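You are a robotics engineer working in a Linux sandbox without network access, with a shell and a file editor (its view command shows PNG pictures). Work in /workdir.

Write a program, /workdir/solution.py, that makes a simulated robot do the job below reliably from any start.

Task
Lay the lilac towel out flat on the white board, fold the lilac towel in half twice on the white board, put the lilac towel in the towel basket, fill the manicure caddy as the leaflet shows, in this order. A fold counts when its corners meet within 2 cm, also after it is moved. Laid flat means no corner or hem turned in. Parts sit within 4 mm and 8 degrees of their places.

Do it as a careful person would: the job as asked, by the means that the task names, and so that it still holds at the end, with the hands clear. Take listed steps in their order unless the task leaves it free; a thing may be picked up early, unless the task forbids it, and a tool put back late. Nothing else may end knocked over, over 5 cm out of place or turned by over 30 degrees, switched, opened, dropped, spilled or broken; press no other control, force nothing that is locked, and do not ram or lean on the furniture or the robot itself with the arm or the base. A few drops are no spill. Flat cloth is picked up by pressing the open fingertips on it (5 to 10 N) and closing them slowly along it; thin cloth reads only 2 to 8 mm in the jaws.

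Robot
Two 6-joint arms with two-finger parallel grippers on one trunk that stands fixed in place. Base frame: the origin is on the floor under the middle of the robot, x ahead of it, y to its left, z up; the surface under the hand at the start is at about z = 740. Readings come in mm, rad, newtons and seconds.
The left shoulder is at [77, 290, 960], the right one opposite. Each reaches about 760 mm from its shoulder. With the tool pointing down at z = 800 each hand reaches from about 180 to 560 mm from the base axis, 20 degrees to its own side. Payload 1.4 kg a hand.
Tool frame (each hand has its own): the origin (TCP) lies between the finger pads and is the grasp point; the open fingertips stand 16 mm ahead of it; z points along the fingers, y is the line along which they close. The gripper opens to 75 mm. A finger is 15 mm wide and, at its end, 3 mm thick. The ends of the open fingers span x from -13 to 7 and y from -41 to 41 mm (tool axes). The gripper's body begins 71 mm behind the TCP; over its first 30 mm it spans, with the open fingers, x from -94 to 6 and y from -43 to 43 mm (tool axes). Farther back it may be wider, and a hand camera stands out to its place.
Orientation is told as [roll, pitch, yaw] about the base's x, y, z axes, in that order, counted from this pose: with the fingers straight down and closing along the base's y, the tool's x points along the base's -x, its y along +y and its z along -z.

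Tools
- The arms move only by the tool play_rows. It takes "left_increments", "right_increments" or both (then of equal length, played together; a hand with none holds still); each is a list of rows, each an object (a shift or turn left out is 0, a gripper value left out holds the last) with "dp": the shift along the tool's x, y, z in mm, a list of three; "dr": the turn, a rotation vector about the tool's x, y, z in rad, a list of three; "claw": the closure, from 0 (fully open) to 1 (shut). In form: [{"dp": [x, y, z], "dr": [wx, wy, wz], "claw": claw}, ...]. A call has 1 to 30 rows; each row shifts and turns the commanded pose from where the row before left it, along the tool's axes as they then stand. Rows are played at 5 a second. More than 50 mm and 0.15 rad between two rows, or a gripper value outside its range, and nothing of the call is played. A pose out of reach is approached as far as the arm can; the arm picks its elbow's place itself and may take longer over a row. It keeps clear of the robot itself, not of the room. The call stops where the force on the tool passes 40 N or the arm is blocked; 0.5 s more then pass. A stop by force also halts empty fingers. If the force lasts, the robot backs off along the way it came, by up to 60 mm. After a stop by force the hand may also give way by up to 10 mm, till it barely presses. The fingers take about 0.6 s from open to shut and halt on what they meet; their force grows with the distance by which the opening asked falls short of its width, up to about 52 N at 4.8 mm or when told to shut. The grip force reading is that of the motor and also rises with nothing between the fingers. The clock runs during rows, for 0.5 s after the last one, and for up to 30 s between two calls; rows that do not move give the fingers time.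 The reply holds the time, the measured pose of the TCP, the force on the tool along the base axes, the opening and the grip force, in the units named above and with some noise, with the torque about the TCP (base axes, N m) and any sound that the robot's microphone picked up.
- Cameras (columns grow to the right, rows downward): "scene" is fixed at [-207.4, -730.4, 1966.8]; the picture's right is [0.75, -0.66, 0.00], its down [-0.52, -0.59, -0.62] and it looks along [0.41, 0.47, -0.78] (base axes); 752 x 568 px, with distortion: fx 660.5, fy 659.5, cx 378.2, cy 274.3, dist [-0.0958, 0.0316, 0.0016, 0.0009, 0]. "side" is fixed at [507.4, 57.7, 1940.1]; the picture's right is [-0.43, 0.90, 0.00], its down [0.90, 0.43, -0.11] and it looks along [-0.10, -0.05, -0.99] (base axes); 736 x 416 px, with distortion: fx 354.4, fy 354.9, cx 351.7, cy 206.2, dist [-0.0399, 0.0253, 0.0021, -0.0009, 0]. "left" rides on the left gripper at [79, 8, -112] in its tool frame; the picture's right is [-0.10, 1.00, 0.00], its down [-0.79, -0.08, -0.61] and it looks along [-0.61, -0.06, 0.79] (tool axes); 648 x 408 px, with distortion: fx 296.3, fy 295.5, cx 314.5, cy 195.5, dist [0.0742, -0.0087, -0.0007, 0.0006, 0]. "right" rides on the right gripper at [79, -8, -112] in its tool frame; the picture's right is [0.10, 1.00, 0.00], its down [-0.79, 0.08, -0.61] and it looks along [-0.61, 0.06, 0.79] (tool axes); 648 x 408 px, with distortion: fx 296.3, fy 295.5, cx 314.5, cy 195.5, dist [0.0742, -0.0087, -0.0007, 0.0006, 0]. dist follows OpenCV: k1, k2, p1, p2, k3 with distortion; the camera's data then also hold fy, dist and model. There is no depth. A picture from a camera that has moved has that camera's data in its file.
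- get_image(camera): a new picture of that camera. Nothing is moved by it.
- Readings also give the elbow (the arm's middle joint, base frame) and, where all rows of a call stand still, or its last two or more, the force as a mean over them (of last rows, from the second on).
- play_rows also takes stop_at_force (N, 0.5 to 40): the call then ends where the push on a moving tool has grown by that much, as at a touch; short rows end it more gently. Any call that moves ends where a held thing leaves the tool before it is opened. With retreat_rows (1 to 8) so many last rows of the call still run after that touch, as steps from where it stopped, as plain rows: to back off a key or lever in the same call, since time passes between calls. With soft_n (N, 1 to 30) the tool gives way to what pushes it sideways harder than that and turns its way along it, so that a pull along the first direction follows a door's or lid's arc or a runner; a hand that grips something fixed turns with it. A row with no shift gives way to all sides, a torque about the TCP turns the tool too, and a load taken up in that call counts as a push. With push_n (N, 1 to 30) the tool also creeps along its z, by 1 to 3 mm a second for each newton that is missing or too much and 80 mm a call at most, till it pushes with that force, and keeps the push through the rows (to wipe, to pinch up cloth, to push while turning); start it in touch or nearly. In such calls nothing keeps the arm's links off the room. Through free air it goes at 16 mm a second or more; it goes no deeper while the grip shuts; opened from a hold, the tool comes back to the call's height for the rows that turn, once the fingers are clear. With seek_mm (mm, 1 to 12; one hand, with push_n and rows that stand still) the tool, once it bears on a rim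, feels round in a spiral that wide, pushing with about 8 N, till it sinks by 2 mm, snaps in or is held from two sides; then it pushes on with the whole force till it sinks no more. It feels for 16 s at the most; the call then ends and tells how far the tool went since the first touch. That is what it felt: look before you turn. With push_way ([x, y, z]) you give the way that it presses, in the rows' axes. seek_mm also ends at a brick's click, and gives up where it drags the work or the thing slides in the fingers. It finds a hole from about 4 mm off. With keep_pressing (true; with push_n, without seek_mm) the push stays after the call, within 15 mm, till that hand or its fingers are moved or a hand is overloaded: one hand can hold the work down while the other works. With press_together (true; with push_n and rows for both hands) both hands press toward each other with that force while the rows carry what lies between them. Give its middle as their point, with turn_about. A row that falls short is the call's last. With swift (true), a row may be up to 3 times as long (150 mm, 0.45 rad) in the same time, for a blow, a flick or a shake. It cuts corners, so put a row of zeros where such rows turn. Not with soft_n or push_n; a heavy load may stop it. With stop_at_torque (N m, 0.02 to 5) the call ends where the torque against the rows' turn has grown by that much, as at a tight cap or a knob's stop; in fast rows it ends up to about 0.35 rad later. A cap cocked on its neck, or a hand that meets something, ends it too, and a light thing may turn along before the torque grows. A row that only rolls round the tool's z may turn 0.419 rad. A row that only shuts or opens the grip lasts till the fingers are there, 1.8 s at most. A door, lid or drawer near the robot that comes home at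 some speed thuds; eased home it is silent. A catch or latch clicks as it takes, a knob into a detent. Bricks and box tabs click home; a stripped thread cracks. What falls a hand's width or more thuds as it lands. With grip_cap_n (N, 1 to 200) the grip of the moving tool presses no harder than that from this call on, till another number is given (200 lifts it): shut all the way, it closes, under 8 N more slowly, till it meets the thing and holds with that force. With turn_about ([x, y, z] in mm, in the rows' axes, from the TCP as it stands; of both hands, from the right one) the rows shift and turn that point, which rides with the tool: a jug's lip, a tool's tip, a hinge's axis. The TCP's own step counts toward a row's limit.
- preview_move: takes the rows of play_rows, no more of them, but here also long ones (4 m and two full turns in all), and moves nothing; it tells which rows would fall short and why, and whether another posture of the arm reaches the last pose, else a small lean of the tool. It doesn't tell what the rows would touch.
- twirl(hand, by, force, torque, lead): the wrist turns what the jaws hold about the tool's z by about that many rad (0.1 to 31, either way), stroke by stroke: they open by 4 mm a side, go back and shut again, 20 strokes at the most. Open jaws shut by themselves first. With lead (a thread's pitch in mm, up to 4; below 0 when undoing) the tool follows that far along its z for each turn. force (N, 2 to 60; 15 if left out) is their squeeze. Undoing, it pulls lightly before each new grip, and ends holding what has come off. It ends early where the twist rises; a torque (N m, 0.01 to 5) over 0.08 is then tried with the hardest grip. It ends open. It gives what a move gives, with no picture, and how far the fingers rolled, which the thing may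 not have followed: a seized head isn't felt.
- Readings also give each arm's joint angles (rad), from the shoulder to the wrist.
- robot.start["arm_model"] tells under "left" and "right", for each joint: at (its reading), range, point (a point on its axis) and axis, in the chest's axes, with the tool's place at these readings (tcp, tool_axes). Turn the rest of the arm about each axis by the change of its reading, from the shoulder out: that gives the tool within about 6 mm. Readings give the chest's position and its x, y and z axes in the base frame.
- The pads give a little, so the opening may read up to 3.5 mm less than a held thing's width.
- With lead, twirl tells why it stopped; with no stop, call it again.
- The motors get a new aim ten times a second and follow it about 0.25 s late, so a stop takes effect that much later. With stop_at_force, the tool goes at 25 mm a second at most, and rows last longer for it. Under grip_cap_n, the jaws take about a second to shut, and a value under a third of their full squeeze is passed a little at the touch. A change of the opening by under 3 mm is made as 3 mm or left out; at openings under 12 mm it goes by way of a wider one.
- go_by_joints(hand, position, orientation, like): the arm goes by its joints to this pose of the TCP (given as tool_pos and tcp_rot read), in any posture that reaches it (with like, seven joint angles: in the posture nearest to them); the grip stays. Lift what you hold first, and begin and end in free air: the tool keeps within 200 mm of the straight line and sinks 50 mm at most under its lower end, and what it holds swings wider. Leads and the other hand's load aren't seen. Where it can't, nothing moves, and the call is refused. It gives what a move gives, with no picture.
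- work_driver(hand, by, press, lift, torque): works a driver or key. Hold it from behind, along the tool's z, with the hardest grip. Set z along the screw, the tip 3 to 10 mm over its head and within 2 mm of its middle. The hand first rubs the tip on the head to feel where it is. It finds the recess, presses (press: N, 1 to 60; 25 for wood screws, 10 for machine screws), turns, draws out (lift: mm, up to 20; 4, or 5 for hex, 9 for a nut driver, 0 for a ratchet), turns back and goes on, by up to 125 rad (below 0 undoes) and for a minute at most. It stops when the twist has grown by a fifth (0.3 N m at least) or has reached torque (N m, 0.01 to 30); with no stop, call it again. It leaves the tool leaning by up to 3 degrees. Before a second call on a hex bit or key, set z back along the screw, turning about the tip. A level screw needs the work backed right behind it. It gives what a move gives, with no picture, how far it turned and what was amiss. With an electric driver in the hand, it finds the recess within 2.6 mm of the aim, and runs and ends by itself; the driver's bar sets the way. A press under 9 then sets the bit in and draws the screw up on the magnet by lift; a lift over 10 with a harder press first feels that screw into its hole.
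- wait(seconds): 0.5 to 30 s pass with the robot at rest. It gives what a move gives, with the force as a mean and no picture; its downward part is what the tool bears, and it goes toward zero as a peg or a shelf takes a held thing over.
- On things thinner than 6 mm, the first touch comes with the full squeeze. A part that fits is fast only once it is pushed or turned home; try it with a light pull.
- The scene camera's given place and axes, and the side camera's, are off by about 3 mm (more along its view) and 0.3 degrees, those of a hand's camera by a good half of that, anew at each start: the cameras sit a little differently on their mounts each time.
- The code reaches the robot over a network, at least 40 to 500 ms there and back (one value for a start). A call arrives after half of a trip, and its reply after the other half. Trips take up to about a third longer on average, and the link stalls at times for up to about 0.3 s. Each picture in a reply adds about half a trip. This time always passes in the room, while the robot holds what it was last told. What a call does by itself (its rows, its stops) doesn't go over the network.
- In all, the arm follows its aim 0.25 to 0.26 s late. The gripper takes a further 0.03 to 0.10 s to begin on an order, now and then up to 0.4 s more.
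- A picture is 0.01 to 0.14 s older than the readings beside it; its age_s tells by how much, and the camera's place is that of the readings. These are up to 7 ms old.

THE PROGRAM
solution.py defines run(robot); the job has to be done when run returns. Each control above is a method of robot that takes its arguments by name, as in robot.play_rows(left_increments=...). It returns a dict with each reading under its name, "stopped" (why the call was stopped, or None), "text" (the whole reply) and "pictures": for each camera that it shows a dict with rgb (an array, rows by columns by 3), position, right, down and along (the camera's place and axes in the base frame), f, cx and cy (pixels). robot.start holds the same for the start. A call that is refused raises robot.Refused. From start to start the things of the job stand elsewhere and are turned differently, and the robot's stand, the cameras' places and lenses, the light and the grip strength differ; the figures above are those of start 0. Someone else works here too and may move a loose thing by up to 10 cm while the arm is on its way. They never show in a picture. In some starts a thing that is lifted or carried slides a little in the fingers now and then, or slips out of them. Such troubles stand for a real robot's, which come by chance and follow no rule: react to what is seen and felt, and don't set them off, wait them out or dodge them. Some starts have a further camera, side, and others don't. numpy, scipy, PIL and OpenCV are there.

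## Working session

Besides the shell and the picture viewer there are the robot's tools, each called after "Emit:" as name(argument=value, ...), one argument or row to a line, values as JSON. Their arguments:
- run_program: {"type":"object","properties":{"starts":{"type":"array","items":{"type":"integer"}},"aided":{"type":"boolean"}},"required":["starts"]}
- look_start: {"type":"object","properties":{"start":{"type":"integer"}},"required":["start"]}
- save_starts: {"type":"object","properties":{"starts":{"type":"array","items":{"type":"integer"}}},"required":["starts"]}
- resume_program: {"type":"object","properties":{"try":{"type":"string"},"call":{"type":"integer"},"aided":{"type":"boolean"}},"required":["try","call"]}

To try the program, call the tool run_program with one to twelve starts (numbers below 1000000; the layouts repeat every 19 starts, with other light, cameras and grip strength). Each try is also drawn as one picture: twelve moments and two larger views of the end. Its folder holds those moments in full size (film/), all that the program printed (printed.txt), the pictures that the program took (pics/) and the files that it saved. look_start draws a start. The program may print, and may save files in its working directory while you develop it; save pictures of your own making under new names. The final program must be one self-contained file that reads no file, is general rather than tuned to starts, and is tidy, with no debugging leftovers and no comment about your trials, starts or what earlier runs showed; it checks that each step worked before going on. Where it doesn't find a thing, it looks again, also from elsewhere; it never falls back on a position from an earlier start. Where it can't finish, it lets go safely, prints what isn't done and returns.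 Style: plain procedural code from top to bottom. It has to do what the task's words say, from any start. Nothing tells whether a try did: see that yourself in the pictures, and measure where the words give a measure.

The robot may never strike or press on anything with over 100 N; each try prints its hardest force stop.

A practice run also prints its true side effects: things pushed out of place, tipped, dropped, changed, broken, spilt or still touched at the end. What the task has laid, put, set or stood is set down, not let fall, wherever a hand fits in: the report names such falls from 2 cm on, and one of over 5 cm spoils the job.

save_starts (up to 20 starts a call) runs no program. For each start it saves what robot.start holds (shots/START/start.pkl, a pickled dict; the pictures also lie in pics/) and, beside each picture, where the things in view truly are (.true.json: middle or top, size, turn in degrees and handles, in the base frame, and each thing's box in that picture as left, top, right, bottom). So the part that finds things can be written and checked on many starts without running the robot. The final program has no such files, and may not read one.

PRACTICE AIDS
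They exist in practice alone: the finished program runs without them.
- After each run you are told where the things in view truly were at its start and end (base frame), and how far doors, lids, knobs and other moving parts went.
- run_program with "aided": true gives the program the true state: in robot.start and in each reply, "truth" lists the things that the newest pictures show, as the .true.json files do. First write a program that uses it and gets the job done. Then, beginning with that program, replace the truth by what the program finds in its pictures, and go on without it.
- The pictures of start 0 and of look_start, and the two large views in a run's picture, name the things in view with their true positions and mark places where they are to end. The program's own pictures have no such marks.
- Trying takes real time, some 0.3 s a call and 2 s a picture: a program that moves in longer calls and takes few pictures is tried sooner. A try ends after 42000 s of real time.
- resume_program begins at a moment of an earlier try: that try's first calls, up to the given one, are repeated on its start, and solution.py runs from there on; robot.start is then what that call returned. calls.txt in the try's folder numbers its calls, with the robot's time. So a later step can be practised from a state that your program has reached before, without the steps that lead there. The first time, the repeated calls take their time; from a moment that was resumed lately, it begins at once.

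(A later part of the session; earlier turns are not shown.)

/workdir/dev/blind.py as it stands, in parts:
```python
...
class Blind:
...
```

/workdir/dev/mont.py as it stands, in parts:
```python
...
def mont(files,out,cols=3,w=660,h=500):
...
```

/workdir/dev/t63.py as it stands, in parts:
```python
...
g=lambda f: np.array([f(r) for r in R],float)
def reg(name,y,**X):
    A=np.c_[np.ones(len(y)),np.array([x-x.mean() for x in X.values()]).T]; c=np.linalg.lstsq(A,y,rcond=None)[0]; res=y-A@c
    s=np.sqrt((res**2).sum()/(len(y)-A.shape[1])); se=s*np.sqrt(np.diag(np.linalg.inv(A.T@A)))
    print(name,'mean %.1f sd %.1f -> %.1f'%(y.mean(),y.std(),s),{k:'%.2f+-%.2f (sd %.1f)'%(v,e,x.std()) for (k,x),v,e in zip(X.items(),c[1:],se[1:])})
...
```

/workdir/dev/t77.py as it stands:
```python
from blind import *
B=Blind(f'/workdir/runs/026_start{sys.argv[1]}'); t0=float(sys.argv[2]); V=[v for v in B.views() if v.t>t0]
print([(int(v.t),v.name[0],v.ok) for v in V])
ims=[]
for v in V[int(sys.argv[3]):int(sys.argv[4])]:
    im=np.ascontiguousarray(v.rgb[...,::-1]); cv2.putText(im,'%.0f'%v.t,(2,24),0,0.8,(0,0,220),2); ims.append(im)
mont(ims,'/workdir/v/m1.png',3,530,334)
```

```bash
cd /workdir/dev; cat t62.py; python3 t62.py 13 > /dev/null; python3 t63.py; cat >> /tmp/x.py <<'E'
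E
python3 - <<'E'
exec(open('/workdir/dev/t63.py').read().split("for n,k")[0])
print(len(R)); d=g(lambda r:r['fin'][3,1]-r['fin'][2,1])
reg('gap',d,iny=iny,sy=sy,w=w,pull=pull,t0y=t0y,lean=lean)
print(g(lambda r:r['fin']).mean(0),g(lambda r:r['fin']).std(0))
E
```

```text
from load import *
# fold 2 data
rows=[]
for d in sorted(glob.glob('/workdir/runs/0[12]*_start*')):
    if not os.path.exists(d+'/log.pkl') or int(os.path.basename(d)[:3])<int(sys.argv[1]): continue
    L=pickle.load(open(d+'/log.pkl','rb'))
    ends=[i for i,l in enumerate(L) if l['tag']=='fold_across' and L[i-1]['tag']=='fold_over']
    if not ends: continue
    T=Try(d); st=T.st
    def tip(i,h='left'):
        st.belief=L[i]['belief'].copy(); st.seen_at=dict(L[i]['seen_at']); st.reply=[e['r'] for e in L[:i+1] if 't' in e['r']][-1]; return tip_now(st,h),pose_now(st,h)[1]
    for e in ends:
        a=e-1
        while L[a]['tag']=='fold_over': a-=1
        # a = last call of pinch (lift), a-1 = closing
        p=a
        while L[p]['tag']=='pinch': p-=1
        t0,R0=tip(a-1); b=pose_of(st,'board'); c0=T.corners(p); l0=local_to(b,c0)
        right=[k for k in np.argsort(c0[:,2]) if l0[k,1]<l0[:,1].mean()]; left=[k for k in np.argsort(c0[:,2]) if l0[k,1]>=l0[:,1].mean()]
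        if len(right)!=2: continue
        o=right+left[::-1]
        t1,R1=tip(e-1); c1=T.corners(e-1); c2=T.corners(e+1)
        hem=unit(c0[right[0],:2]-c0[left[0],:2]); F=np.array([[-hem[1],hem[0]],-hem]); F[0]*=np.sign(F[0,0])
        f=lambda v: (v[...,:2]@F.T)
        r=dict(d=os.path.basename(d),n=e,tip0=f(t0-c0[o[3]]),in0=f(c0[o[2]]-c0[o[3]]),w=st.reply['left_grip_width'],tip1=f(t1-c1[o[0]]),z1=t1[2]-745,
               held=f(c1[o[3]]-t1),held3=f(c1[o[2]]-t1),bot=f(c2[o[0]]-c1[o[0]]),fin=f(c2[o]-c2[o[0]]),spin=wrap(bearing(R1[:,1])-bearing(R0[:,1])),lean=np.arccos(-R1[2,2]),lean0=np.arccos(-R0[2,2]),R0=R0,R1=R1,F=F,pull=f(c1[o[0]]-c0[o[0]]))
        rows.append(r)
        print(r['d'][1:].replace('_start',':'),'t0',r['tip0'].round().astype(int),'in',r['in0'].round().astype(int),'w%.0f'%r['w'],'t1',r['tip1'].round().astype(int),'z%d'%r['z1'],'held',r['held'].round().astype(int),'fin',r['fin'][1:].round().astype(int).tolist(),'s%.2f l%.2f>%.2f'%(r['spin'],r['lean0'],r['lean']),'p',int(r['pull'][1]))
pickle.dump(rows,open('/tmp/f2.pkl','wb'))
top x mean 0.7 sd 6.0 -> 4.5 {'t1x': '0.83+-0.14 (sd 4.5)', 't0x': '-0.20+-0.17 (sd 6.3)', 'inx': '-0.07+-0.14 (sd 7.5)', 'lean': '11.83+-5.52 (sd 0.1)'}
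top y mean 9.8 sd 4.3 -> 3.1 {'t1y': '0.68+-0.09 (sd 4.8)', 't0y': '-0.08+-0.03 (sd 12.9)', 'iny': '0.03+-0.07 (sd 6.3)', 'lean': '3.44+-3.78 (sd 0.1)', 'w': '0.64+-0.37 (sd 1.2)'}
3rd x mean -0.6 sd 6.7 -> 4.5 {'t1x': '1.01+-0.14 (sd 4.5)', 't0x': '-0.41+-0.17 (sd 6.3)', 'inx': '0.61+-0.14 (sd 7.5)', 'lean': '9.29+-5.53 (sd 0.1)'}
3rd y mean -4.0 sd 5.1 -> 3.7 {'t1y': '0.78+-0.11 (sd 4.8)', 't0y': '-0.12+-0.04 (sd 12.9)', 'iny': '-0.18+-0.08 (sd 6.3)', 'lean': '-5.84+-4.44 (sd 0.1)', 'w': '0.78+-0.43 (sd 1.2)'}
t1x-t0x mean -1.7 sd 7.0 -> 4.7 {'sx': '0.32+-0.25 (sd 2.8)', 'inx': '-0.61+-0.10 (sd 7.5)', 'lean': '-5.46+-6.57 (sd 0.1)', 'pull': '0.08+-0.03 (sd 25.9)'}
t1y mean 56.6 sd 4.8 -> 4.7 {'sy': '0.34+-0.19 (sd 3.2)', 'lean': '10.52+-6.35 (sd 0.1)', 'pull': '-0.06+-0.03 (sd 25.9)'}
t0x mean -48.7 sd 6.3 -> 3.7 {'inx': '0.70+-0.06 (sd 7.5)'}
t0y mean -37.9 sd 12.9 -> 12.8 {'iny': '0.45+-0.26 (sd 6.3)'}
top-3rd y mean 13.8 sd 3.4 -> 3.2 {'iny': '0.23+-0.07 (sd 6.3)', 'w': '-0.06+-0.36 (sd 1.2)'}
top-3rd x mean 1.3 sd 5.5 -> 3.7 {'inx': '-0.55+-0.06 (sd 7.5)'}
top x mean 0.7 sd 6.0 -> 3.7 {'t1x': '0.99+-0.11 (sd 4.5)', 'hx': '0.56+-0.10 (sd 5.1)', 'lean': '11.94+-4.54 (sd 0.1)', 'inx': '-0.09+-0.07 (sd 7.5)'}
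top x mean 0.7 sd 6.0 -> 4.9 {'t1x': '0.81+-0.14 (sd 4.5)'}
mean x mean 0.1 sd 5.8 -> 4.2 {'t1x': '0.87+-0.12 (sd 4.5)', 't0x': '-0.04+-0.09 (sd 6.3)', 'lean': '8.81+-5.12 (sd 0.1)'}
mean x mean 0.1 sd 5.8 -> 4.2 {'t1x': '0.86+-0.12 (sd 4.5)', 'lean': '8.93+-5.08 (sd 0.1)'}
top y mean 9.8 sd 4.3 -> 3.1 {'t1y': '0.70+-0.09 (sd 4.8)', 'hy': '0.17+-0.08 (sd 5.2)', 'z': '-0.51+-0.21 (sd 1.9)'}
61
gap mean 13.8 sd 3.4 -> 3.1 {'iny': '0.20+-0.07 (sd 6.3)', 'sy': '-0.15+-0.13 (sd 3.2)', 'w': '-0.03+-0.35 (sd 1.2)', 'pull': '-0.02+-0.02 (sd 25.9)', 't0y': '0.01+-0.04 (sd 12.9)', 'lean': '10.75+-4.37 (sd 0.1)'}
[[ 0.    0.  ]
 [ 1.22  0.98]
 [-0.59 -3.96]
 [ 0.71  9.81]] [[0.   0.  ]
 [2.76 3.24]
 [6.72 5.14]
 [6.03 4.28]]
```

```bash
cd /workdir/dev; python3 t77.py 166 195 0 12; cp ../v/m1.png ../v/m2.png; python3 t77.py 168 235 0 12
```

```text
[(199, 'r', True), (208, 'l', True), (213, 'l', True), (230, 'l', True), (235, 'r', True), (244, 'l', True), (270, 'r', True), (273, 'r', True), (279, 'r', True), (321, 'r', True), (328, 'r', True), (332, 'r', True), (337, 'r', True), (344, 'l', True), (352, 'r', True), (360, 'r', False), (392, 'l', True), (408, 'r', True), (413, 'r', True), (449, 'l', True), (454, 'l', True), (521, 'r', True), (526, 'r', True), (555, 'l', True), (560, 'l', True), (610, 'r', True), (619, 'l', True), (653, 'r', True), (659, 'r', True), (720, 'r', True), (726, 'l', True), (727, 'r', True), (784, 'r', True), (789, 'l', True), (790, 'r', False), (825, 'r', True), (830, 'l', True), (831, 'r', True), (849, 'l', True), (850, 'r', True), (854, 'l', True), (855, 'r', True), (876, 'r', True), (885, 'l', True), (890, 'l', True), (909, 'l', True), (914, 'r', True), (923, 'l', True), (944, 'r', True), (948, 'r', True), (953, 'r', True), (996, 'r', False), (1005, 'l',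 True), (1012, 'l', True), (1017, 'l', True), (1025, 'l', True), (1033, 'l', False), (1041, 'l', True), (1056, 'l', True), (1060, 'l', True), (1080, 'l', True), (1095, 'l', True), (1100, 'l', False), (1121, 'l', True), (1136, 'l', False), (1140, 'l', False), (1161, 'l', True), (1177, 'l', True), (1181, 'l', False), (1203, 'l', True), (1218, 'l', False), (1222, 'l', False), (1245, 'l', True), (1261, 'l', False), (1265, 'l', False), (1286, 'l', False), (1299, 'l', False), (1304, 'l', False), (1324, 'l', False), (1328, 'l', False)]
[(254, 'r', True), (261, 'l', True), (266, 'l', True), (280, 'l', True), (284, 'r', True), (292, 'l', True), (310, 'r', True), (314, 'r', True), (317, 'r', True), (321, 'r', True), (359, 'r', True), (362, 'r', False), (368, 'r', True), (371, 'r', True), (377, 'l', True), (385, 'r', False), (388, 'r', True), (392, 'r', False), (426, 'l', True), (441, 'r', True), (444, 'r', True), (474, 'l', True), (477, 'l', True), (542, 'r', True), (546, 'r', True), (588, 'r', True), (592, 'l', True), (592, 'r', True), (631, 'r', True), (637, 'l', True), (637, 'r', True), (653, 'l', True), (653, 'r', True), (657, 'l', True), (657, 'r', True), (677, 'r', True), (685, 'l', True), (690, 'l', True), (705, 'l', True), (709, 'r', True), (717, 'l', True), (735, 'r', True), (738, 'r', True), (743, 'r', True), (780, 'r', False), (788, 'l', True), (793, 'l', True), (796, 'l', True), (800, 'l', False), (807, 'l', True), (818, 'l', False), (821, 'l', False), (839, 'l', True), (852, 'l', True), (856, 'l', False), (874, 'l', True), (886, 'l', False), (891, 'l', False), (909, 'l', True), (920, 'l', True), (923, 'l', False), (940, 'l', True), (950, 'l', True), (953, 'l', True), (971, 'l', False), (981, 'l', True), (984, 'l', True), (1002, 'l', True), (1012, 'l', True), (1015, 'l',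 True), (1032, 'l', True), (1035, 'l', True)]
```

View /workdir/v/m2.png

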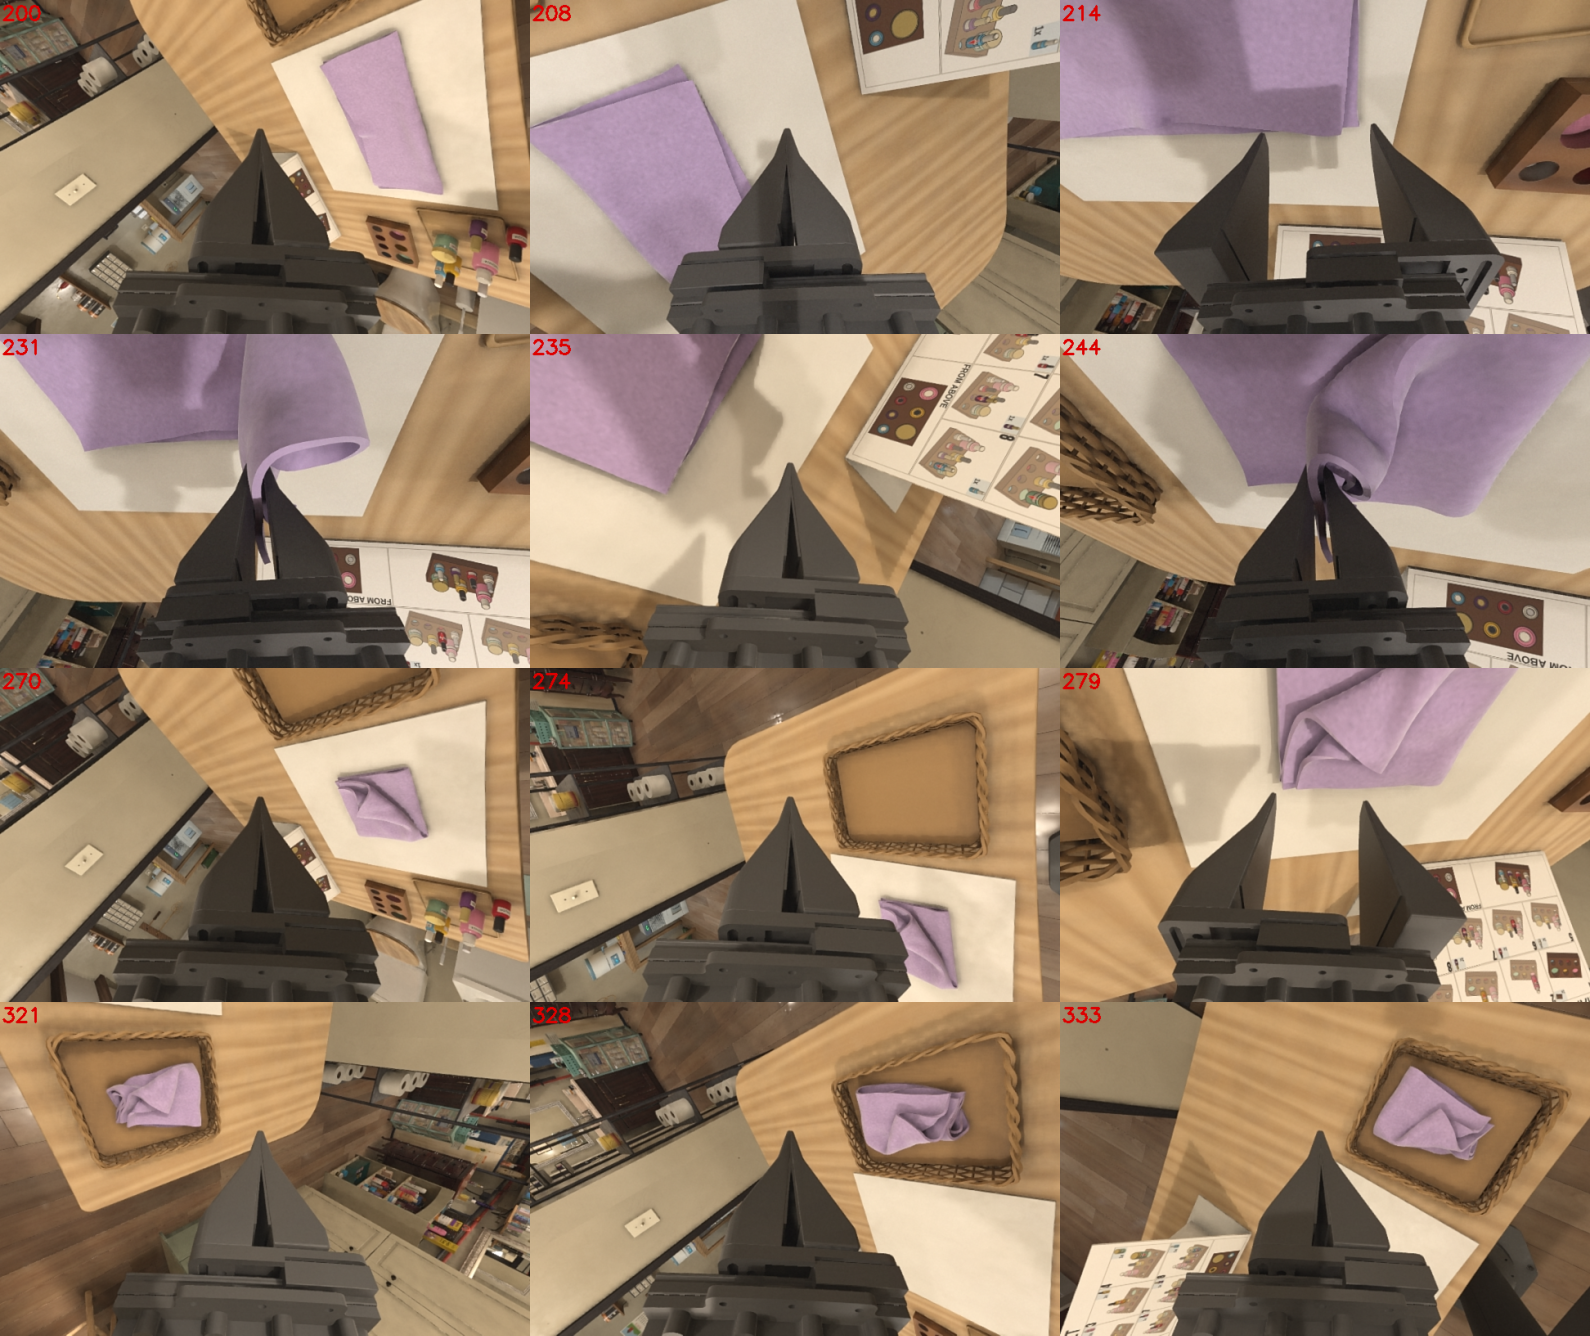

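```bash
cd /workdir/dev; sed -n 88,100p ../runs/026_start166/calls.txt | cut -c1-200; python3 t62.py 12 | cut -c1-150 | sort -t w -k2 -n | awk 'NR<=12 || NR%8==0'; python3 - <<'E'
import pickle,numpy as np
R=pickle.load(open('/tmp/f2.pkl','rb')); print(np.sort([r['w'] for r in R]).round(1))
E
```

```text
88 235.0 s play_rows
89 235.4 s get_image
90 239.3 s play_rows
91 243.7 s play_rows
92 244.2 s get_image
93 246.4 s play_rows
94 248.0 s play_rows
95 249.6 s play_rows
96 252.2 s play_rows
97 258.6 s play_rows
98 262.2 s play_rows
99 266.0 s play_rows
100 269.6 s play_rows
14:72 t0 [-53 -36] in [  5 -15] w6 t1 [-56  51] z27 held [38 17] fin [[-1, 1], [-5, -5], [-6, 8]] s-0.01 l0.13>0.31 p 28
15:83 t0 [-50 -51] in [  8 -17] w6 t1 [-55  58] z26 held [34 15] fin [[0, 1], [-6, 2], [-9, 12]] s-0.01 l0.17>0.32 p 25
16:104 t0 [-55 -45] in [  8 -16] w6 t1 [-52  59] z32 held [35 15] fin [[-1, 2], [-2, 1], [-4, 12]] s-0.02 l0.15>0.32 p 18
16:112 t0 [-54 -47] in [ -9 -11] w6 t1 [-55  49] z27 held [43 24] fin [[0, -5], [-6, -14], [0, 3]] s-0.01 l0.19>0.31 p 16
16:96 t0 [-52 -45] in [  5 -14] w6 t1 [-53  56] z30 held [33 21] fin [[-1, -3], [-5, -6], [-4, 10]] s-0.02 l0.17>0.37 p 56
16:99 t0 [-57 -48] in [  6 -15] w6 t1 [-53  51] z32 held [30 25] fin [[0, -5], [0, -9], [-4, 4]] s-0.00 l0.15>0.18 p 10
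17:115 t0 [-47 -47] in [  0 -13] w6 t1 [-44  61] z30 held [45 17] fin [[3, -2], [-2, -1], [9, 16]] s-0.02 l0.20>0.41 p 61
17:118 t0 [-53 -45] in [  1 -16] w6 t1 [-53  54] z29 held [38 20] fin [[-2, -4], [-6, -8], [-6, 3]] s0.00 l0.17>0.23 p 15
17:120 t0 [-48 -48] in [  5 -13] w6 t1 [-51  56] z31 held [37 14] fin [[1, -1], [2, -4], [1, 8]] s-0.03 l0.17>0.37 p 55
17:121 t0 [-56 -49] in [  0 -22] w6 t1 [-55  54] z30 held [43 19] fin [[-2, 5], [-10, -5], [-6, 5]] s-0.01 l0.18>0.28 p 31
17:126 t0 [-46 -45] in [  7 -16] w6 t1 [-43  71] z32 held [30 20] fin [[5, 6], [11, 11], [8, 18]] s-0.04 l0.16>0.42 p 69
24:133 t0 [-47 -45] in [  8 -16] w6 t1 [-47  57] z30 held [32 18] fin [[2, 1], [-5, -5], [-2, 13]] s-0.05 l0.16>0.52 p 51
24:143 t0 [-48 -42] in [  7 -15] w6 t1 [-52  62] z31 held [33 20] fin [[-1, -1], [-4, -6], [-2, 11]] s-0.04 l0.17>0.46 p 53
13:41 t0 [-58 -38] in [ -6 -12] w7 t1 [-46  54] z29 held [44 24] fin [[-1, 3], [-2, -5], [11, 13]] s-0.07 l0.14>0.57 p 55
16:110 t0 [-50 -41] in [  6 -19] w7 t1 [-54  58] z31 held [40 19] fin [[3, 5], [-6, -1], [-3, 13]] s-0.01 l0.16>0.31 p 43
24:139 t0 [-47 -52] in [  1 -13] w7 t1 [-39  55] z31 held [39 24] fin [[5, 4], [15, -3], [19, 14]] s-0.03 l0.19>0.42 p 50
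25:153 t0 [-44 -25] in [ 15 -24] w7 t1 [-56  57] z30 held [45 25] fin [[4, 0], [0, -6], [4, 12]] s-0.02 l0.17>0.31 p 0
17:114 t0 [-57 -46] in [  0 -12] w8 t1 [-51  54] z29 held [39 24] fin [[1, 1], [-3, -7], [2, 12]] s-0.04 l0.17>0.47 p 56
15:93 t0 [-45 -52] in [  8 -11] w13 t1 [-44  54] z31 held [34 26] fin [[2, 0], [3, 2], [1, 12]] s-0.00 l0.19>0.28 p 6
[ 5.9  6.   6.   6.1  6.1  6.1  6.2  6.2  6.2  6.2  6.2  6.3  6.3  6.4
  6.4  6.4  6.5  6.5  6.5  6.5  6.5  6.5  6.5  6.6  6.6  6.6  6.7  6.7
  6.7  6.7  6.7  6.8  6.8  6.8  6.8  6.8  7.   7.   7.   7.   7.   7.1
  7.2  7.2  7.3  7.4  7.4  7.4  7.4  7.4  7.5  7.6  7.6  7.6  7.7  7.7
  8.   8.1  8.2  8.5 10.2 10.6 11.1 12.6]
```

View /workdir/v/m1.png

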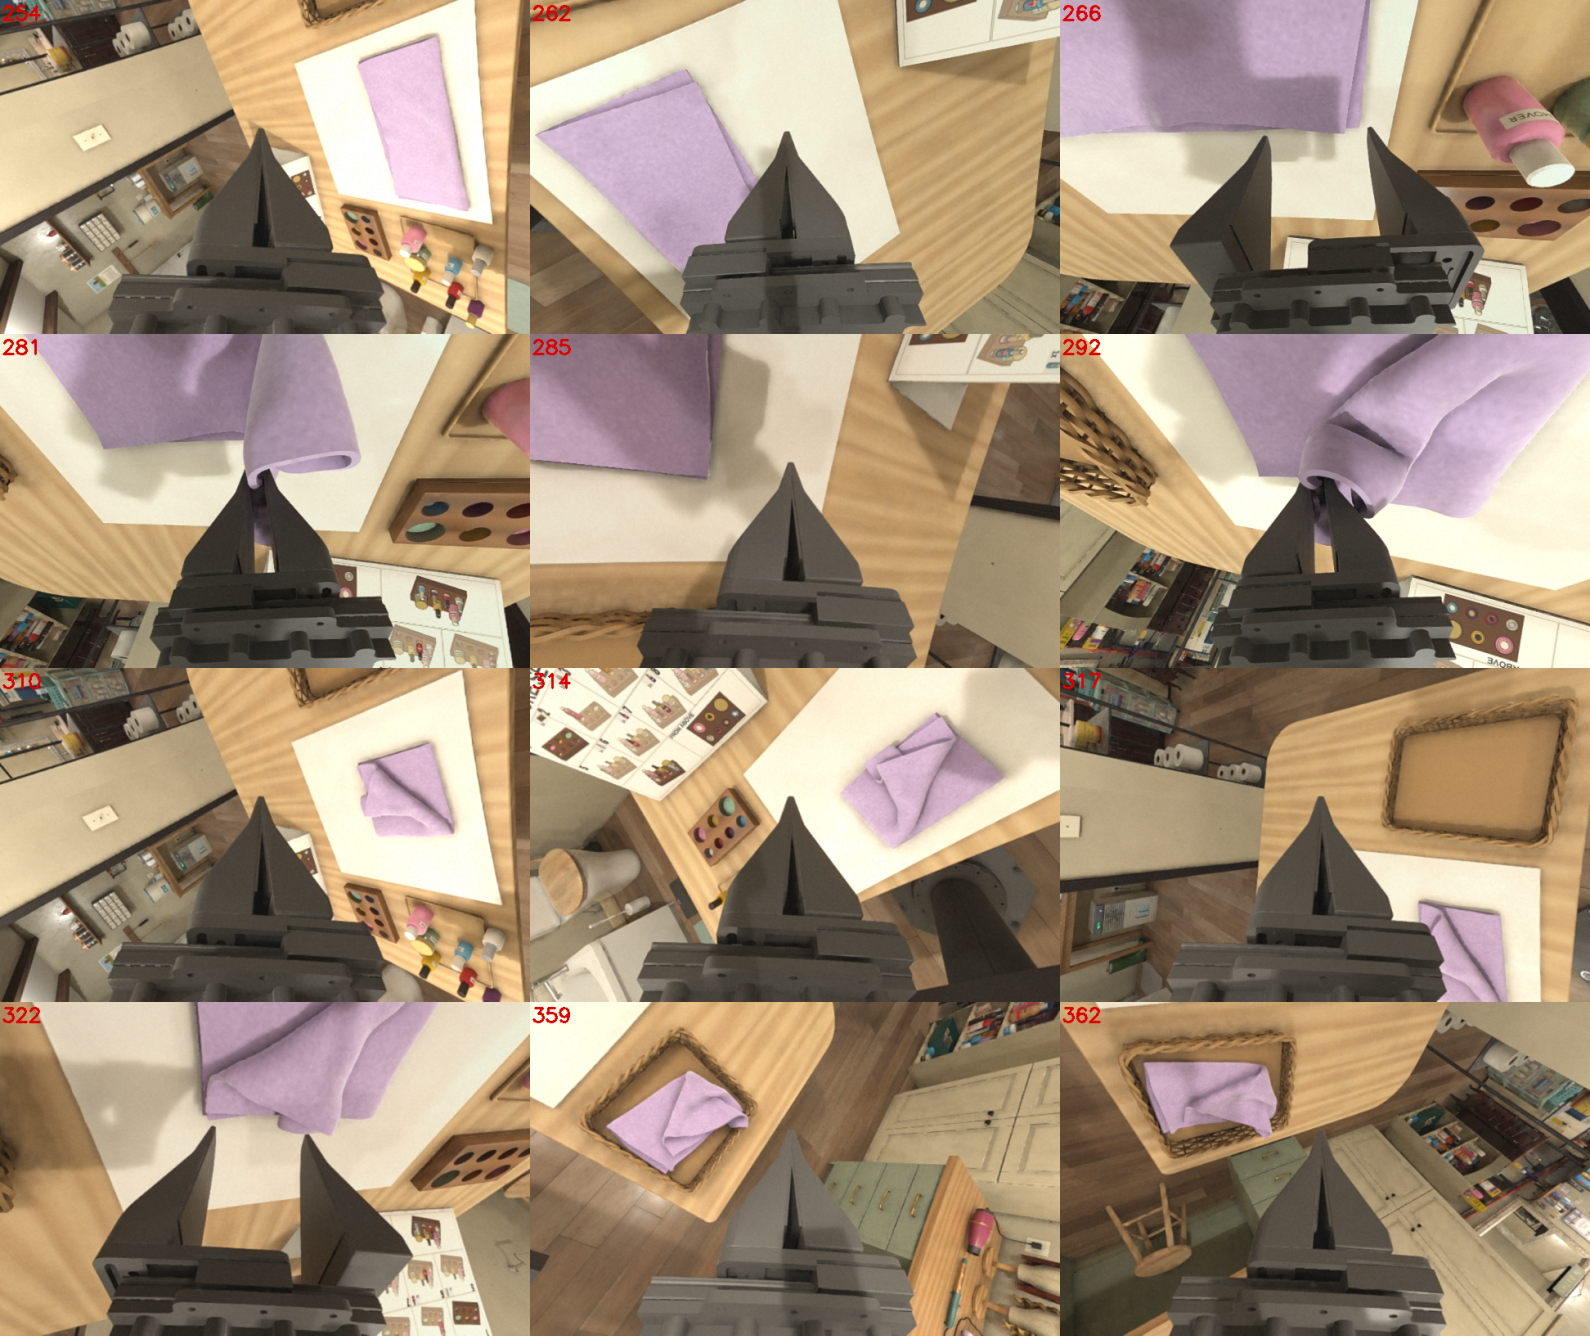

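```bash
cd /workdir/dev; cat > t85.py <<'E'
from blind import *
ims=[]
for d in sorted(glob.glob('/workdir/runs/026_start*')):
    B=Blind(d); cams=[f[:-4].split('_')[-1][0] for f in B.files]; T=B.times
    for i in range(len(cams)-5):
        if ''.join(cams[i:i+6])=='lllrlr' and 10<T[i+2]-T[i+1]<22 and T[i+1]-T[i]<8 and 6<T[i+4]-T[i+3]<11:
            row=[]
            for j in (1,2,4):
                im=np.ascontiguousarray(cv2.imread(B.files[i+j])[20:290,200:460]); cv2.putText(im,'%d %.0f'%(B.k,T[i+j]),(2,20),0,0.7,(0,0,220),2); ims.append(im)
mont(ims,'/workdir/v/m1.png',9,208,216); print(len(ims))
E
python3 t85.py
```

```text
54
```

View /workdir/v/m1.png

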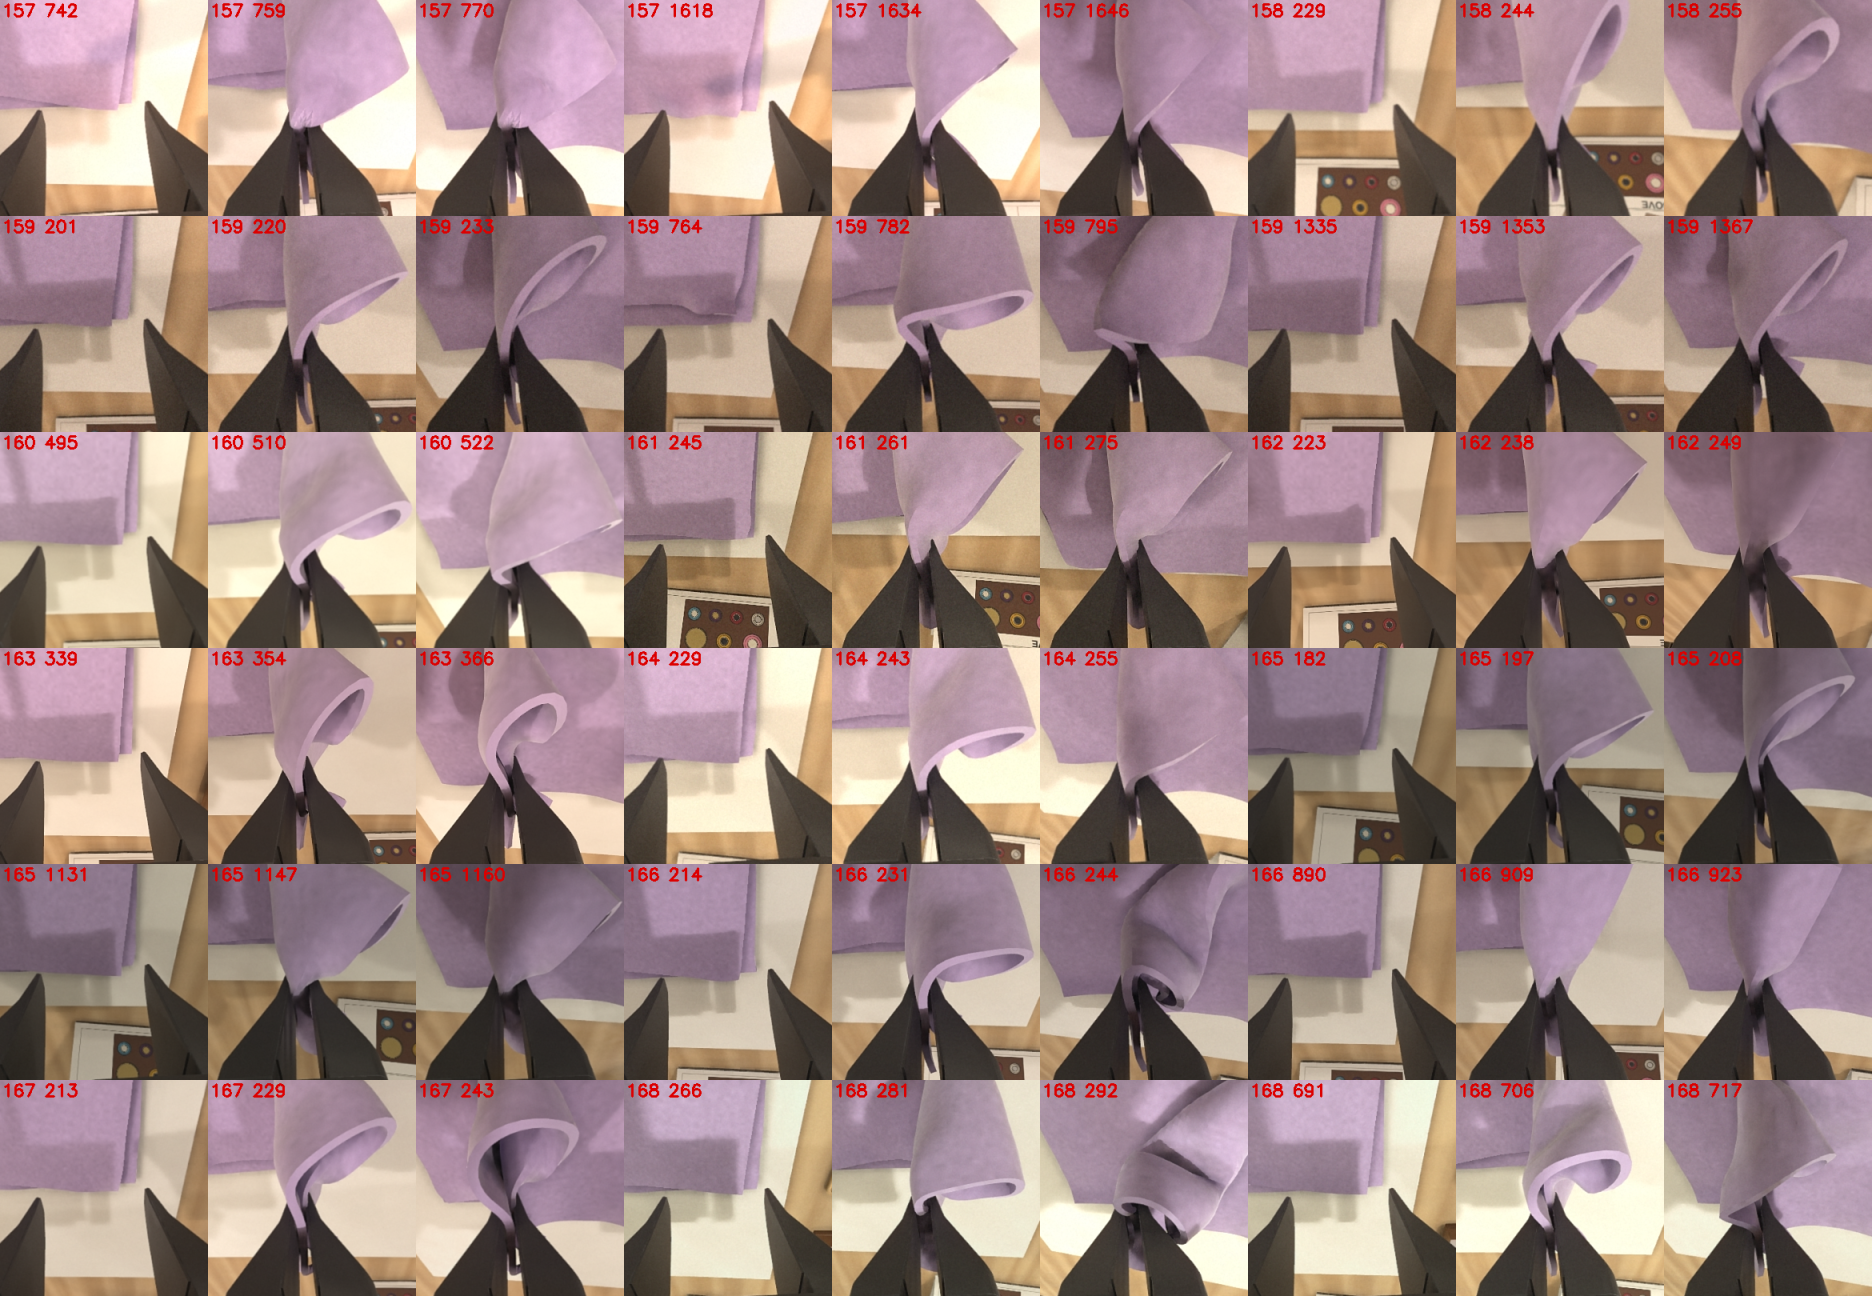

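```bash
cd /workdir/dev; cat t71.py t70.py; python3 t71.py 25 2>&1 | cut -c1-220 | head -60
```

```text
from load import *
run=sys.argv[1]
for k in sys.argv[2:]:
    T=Try(f'/workdir/runs/{run}_start{k}'); L=T.L; st=T.st
    e=[i for i,l in enumerate(L) if l['tag']=='put_away' and L[i-1]['tag']=='pinch'][0]
    c=T.corners(e-9); o=np.argsort(c[:,2]); print('==',k); R0=None
    for i in range(e-3,e+7):
        if L[i]['call']!='play_rows': continue
        st.belief=L[i]['belief'].copy(); st.seen_at=dict(L[i]['seen_at']); st.reply=L[i]['r']; tip=tip_now(st,'right'); R=pose_now(st,'right')[1]
        inw=unit(at_height(R[:,1],0)); F=np.array([inw,np.cross(inw,UP),UP]); q=joints_now(st,'right')
        print(i+1,L[i]['tag'][:5],tip.round().astype(int).tolist(),'lean %.2f side %.2f w%.0f'%(R[:,2]@inw,R[:,2]@F[1],st.reply['right_grip_width']),'room %.2f'%joint_room(q),'F',np.round(st.reply['right_force']).astype(int).tolist(),*[np.round(F@(p-tip)).astype(int).tolist() for p in T.corners(i)[o]])
from load import *
# stack crops: t70.py RUN 'snap basket above'
run,tag=sys.argv[1:3]; ims=[]
for d in sorted(glob.glob(f'/workdir/runs/{run}_start*')):
    T=Try(d); L=T.L
    for j in T.shots:
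        if L[j]['tag']!=tag: continue
        v=T.view(j); c=T.corners(j); box=T.mine(j,L[j]['truth']['lilac towel']['corners'])[:,:2]; m=box.mean(0)
        ways=unit(box-np.roll(box,1,0)); a=ways[norm(box-np.roll(box,1,0)).argmax()]; a=a*np.sign(a@(m-c[:,:2].mean(0)))
        pose=np.r_[m,bearing(a)]; g=placed(pose,level_grid((-125,-100),(125,100),0.8,765)); im=sample(v.rgb,project(v,g))[...,::-1]
        im=np.clip((im-np.median(im[120:200,90:160].reshape(-1,3),0))*2.2+150,0,255).astype(np.uint8).copy()
        for p in c:
            q=(local_to(pose,on_level(v,project(v,p),765))+(125,100))/0.8
            cv2.circle(im,(int(q[1]),int(q[0])),2,[(255,0,0),(0,160,0),(0,200,255),(0,0,255)][int((c[:,2]<p[2]).sum())],-1)
        cv2.putText(im,'%d %d'%(T.k,norm(c[:,None,:2]-c[None,:,:2]).max()),(3,305),0,0.6,(0,0,200),2); ims.append(im)
h,w=ims[0].shape[:2]; mont(ims,'/workdir/v/m1.png',5,w,h)
```

```bash
cd /workdir/dev; python3 t71.py 025 147 148 151 156 2>&1 | cut -c1-200; python3 t70.py 025 'snap basket above'
```

```text
== 147
110 pinch [471, -171, 748] lean 0.26 side 0.14 w50 room 0.97 F [2, 2, 15] [-9, 44, 0] [-12, 45, 6] [-16, 43, 18] [1, 42, 18]
111 pinch [460, -162, 748] lean 0.49 side 0.09 w8 room 0.96 F [0, -5, 15] [-19, 38, 5] [-17, 38, 18] [-16, 42, 27] [-12, 39, 31]
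112 pinch [461, -161, 778] lean 0.29 side 0.14 w8 room 0.93 F [2, 0, -1] [-15, 38, 2] [-14, 38, 14] [-11, 40, 27] [-6, 37, 29]
113 put_a [460, -54, 981] lean 0.30 side 0.18 w8 room 0.22 F [-3, -1, -2] [-21, 34, 4] [-16, 39, 16] [-13, 40, 28] [-8, 37, 30]
114 put_a [525, -436, 993] lean 0.28 side 0.15 w8 room 0.22 F [-2, 2, -2] [-31, 23, -4] [-18, 36, 16] [-15, 38, 27] [-9, 39, 28]
115 put_a [394, -460, 765] lean 0.29 side 0.16 w8 room 0.71 F [0, 0, 3] [-27, 29, -7] [-18, 33, 15] [-15, 35, 27] [-10, 36, 28]
116 put_a [388, -459, 757] lean 0.27 side 0.15 w8 room 0.70 F [3, 0, 4] [-25, 27, -7] [-18, 32, 14] [-13, 34, 29] [-8, 37, 29]
117 put_a [374, -456, 750] lean 0.28 side 0.14 w51 room 0.63 F [4, 0, 7] [-4, 31, -2] [-8, 31, 4] [-14, 34, 18] [-1, 36, 18]
118 put_a [355, -454, 826] lean 0.29 side 0.15 w51 room 0.65 F [-1, 1, -2] [14, 36, -78] [10, 36, -72] [3, 39, -62] [18, 40, -59]
119 in_ba [411, -355, 1174] lean 0.59 side -0.27 w0 room 0.21 F [-1, -1, -2] [1, 142, -426] [-3, 143, -420] [-9, 148, -410] [6, 145, -407]
== 148
255 pinch [478, -121, 749] lean 0.27 side 0.14 w50 room 0.85 F [-1, 0, 15] [-9, 44, -1] [-5, 48, 7] [-12, 43, 14] [2, 28, 20]
256 pinch [477, -116, 750] lean 0.50 side 0.13 w8 room 0.94 F [0, -6, 17] [-16, 36, -3] [-14, 45, 6] [-18, 38, 26] [-12, 27, 25]
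257 pinch [479, -117, 780] lean 0.30 side 0.14 w8 room 0.77 F [1, 1, -2] [-15, 36, -6] [-13, 44, 4] [-13, 36, 26] [-6, 25, 23]
258 put_a [472, -16, 983] lean 0.36 side 0.31 w8 room 0.35 F [0, 0, -1] [-16, 35, 5] [-15, 43, 11] [-16, 32, 30] [-9, 21, 26]
259 put_a [582, -403, 990] lean 0.40 side 0.19 w8 room 0.33 F [-4, 2, -2] [-13, 36, 1] [-12, 43, 6] [-15, 32, 28] [-10, 29, 25]
260 put_a [455, -429, 765] lean 0.30 side 0.16 w8 room 0.81 F [-1, 0, 3] [-16, 32, -6] [-11, 41, 4] [-11, 32, 28] [-5, 29, 24]
261 put_a [451, -428, 755] lean 0.27 side 0.15 w8 room 0.81 F [-1, 1, 8] [-14, 29, -8] [-10, 41, 7] [-10, 32, 30] [-4, 29, 25]
262 put_a [441, -429, 751] lean 0.30 side 0.15 w50 room 0.81 F [4, 1, 8] [8, 31, -3] [7, 42, 3] [-7, 38, 7] [6, 27, 22]
263 put_a [425, -428, 826] lean 0.29 side 0.14 w51 room 0.83 F [0, 1, -1] [22, 34, -78] [21, 45, -72] [7, 44, -64] [22, 32, -57]
264 in_ba [424, -392, 1178] lean 0.55 side -0.46 w0 room 0.14 F [-1, 1, -2] [49, 55, -430] [52, 66, -424] [39, 70, -416] [48, 53, -409]
== 151
108 pinch [474, -115, 750] lean 0.27 side 0.14 w51 room 0.94 F [2, 1, 15] [-6, 45, -2] [-7, 44, 4] [-12, 43, 10] [1, 42, 15]
109 pinch [475, -107, 754] lean 0.51 side 0.12 w8 room 0.96 F [1, -6, 17] [-18, 39, -6] [-20, 38, 5] [-16, 40, 20] [-11, 44, 21]
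110 pinch [475, -106, 784] lean 0.29 side 0.14 w7 room 0.85 F [-2, 1, -1] [-16, 38, -6] [-9, 40, 3] [-10, 38, 18] [-4, 43, 17]
111 put_a [477, -3, 985] lean 0.36 side 0.31 w7 room 0.36 F [1, 1, 0] [-16, 38, 1] [-13, 40, 9] [-14, 34, 22] [-8, 38, 24]
112 put_a [527, -362, 991] lean 0.28 side 0.15 w7 room 0.26 F [-2, 1, -2] [-12, 33, -4] [-9, 35, 4] [-6, 34, 19] [2, 42, 20]
113 put_a [396, -380, 766] lean 0.29 side 0.16 w7 room 0.57 F [0, 0, 4] [-19, 26, -14] [-10, 34, 4] [-6, 34, 19] [-1, 42, 18]
114 put_a [392, -380, 760] lean 0.27 side 0.16 w7 room 0.57 F [-2, 0, 9] [-16, 25, -12] [-11, 32, 6] [-4, 34, 20] [0, 43, 19]
115 put_a [380, -379, 752] lean 0.30 side 0.15 w51 room 0.49 F [4, 0, 9] [11, 30, -4] [9, 34, 1] [8, 41, 8] [14, 44, 13]
116 put_a [362, -377, 827] lean 0.29 side 0.15 w51 room 0.53 F [0, 1, -2] [29, 32, -79] [27, 35, -74] [25, 42, -67] [29, 45, -61]
117 in_ba [415, -271, 1180] lean 0.58 side -0.20 w0 room 0.16 F [2, -1, -1] [1, 142, -432] [0, 146, -427] [-1, 153, -420] [4, 155, -414]
== 156
108 pinch [469, -79, 749] lean 0.27 side 0.13 w50 room 0.88 F [-1, 1, 14] [-7, 51, -1] [-11, 51, 5] [-17, 43, 12] [-4, 44, 17]
109 pinch [469, -75, 752] lean 0.52 side 0.12 w8 room 0.97 F [1, -6, 17] [-14, 51, -4] [-18, 48, 5] [-18, 44, 20] [-13, 46, 22]
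110 pinch [468, -74, 779] lean 0.30 side 0.14 w7 room 0.83 F [0, -1, -1] [-23, 44, -10] [-13, 47, 5] [-12, 43, 18] [-5, 44, 21]
111 put_a [464, 28, 978] lean 0.38 side 0.33 w7 room 0.41 F [0, -1, -2] [-16, 47, 2] [-12, 44, 11] [-16, 35, 23] [-10, 39, 26]
112 put_a [239, -305, 996] lean -0.11 side 0.12 w7 room 0.06 F [1, 0, 1] [1, 83, -190] [-9, 49, 2] [-2, 47, 17] [4, 43, 19]
113 put_a [373, -277, 767] lean 0.29 side 0.14 w7 room 0.49 F [1, 0, 4] [0, 40, -19] [-6, 46, -5] [-12, 45, 19] [-8, 39, 24]
114 put_a [374, -277, 762] lean 0.28 side 0.15 w7 room 0.49 F [0, -1, 10] [3, 39, -15] [-5, 46, -3] [-13, 44, 20] [-6, 40, 25]
115 put_a [381, -277, 753] lean 0.34 side 0.15 w50 room 0.45 F [-4, 0, 8] [28, 40, -6] [17, 45, -4] [-3, 50, 0] [1, 46, 10]
116 put_a [398, -276, 826] lean 0.29 side 0.15 w51 room 0.24 F [1, 1, -1] [47, 40, -78] [34, 45, -78] [13, 49, -75] [15, 47, -68]
117 in_ba [372, -233, 1177] lean -0.38 side -0.46 w0 room 0.08 F [2, 0, 1] [19, 13, -429] [7, 7, -429] [-11, -4, -426] [-8, -5, -419]
```

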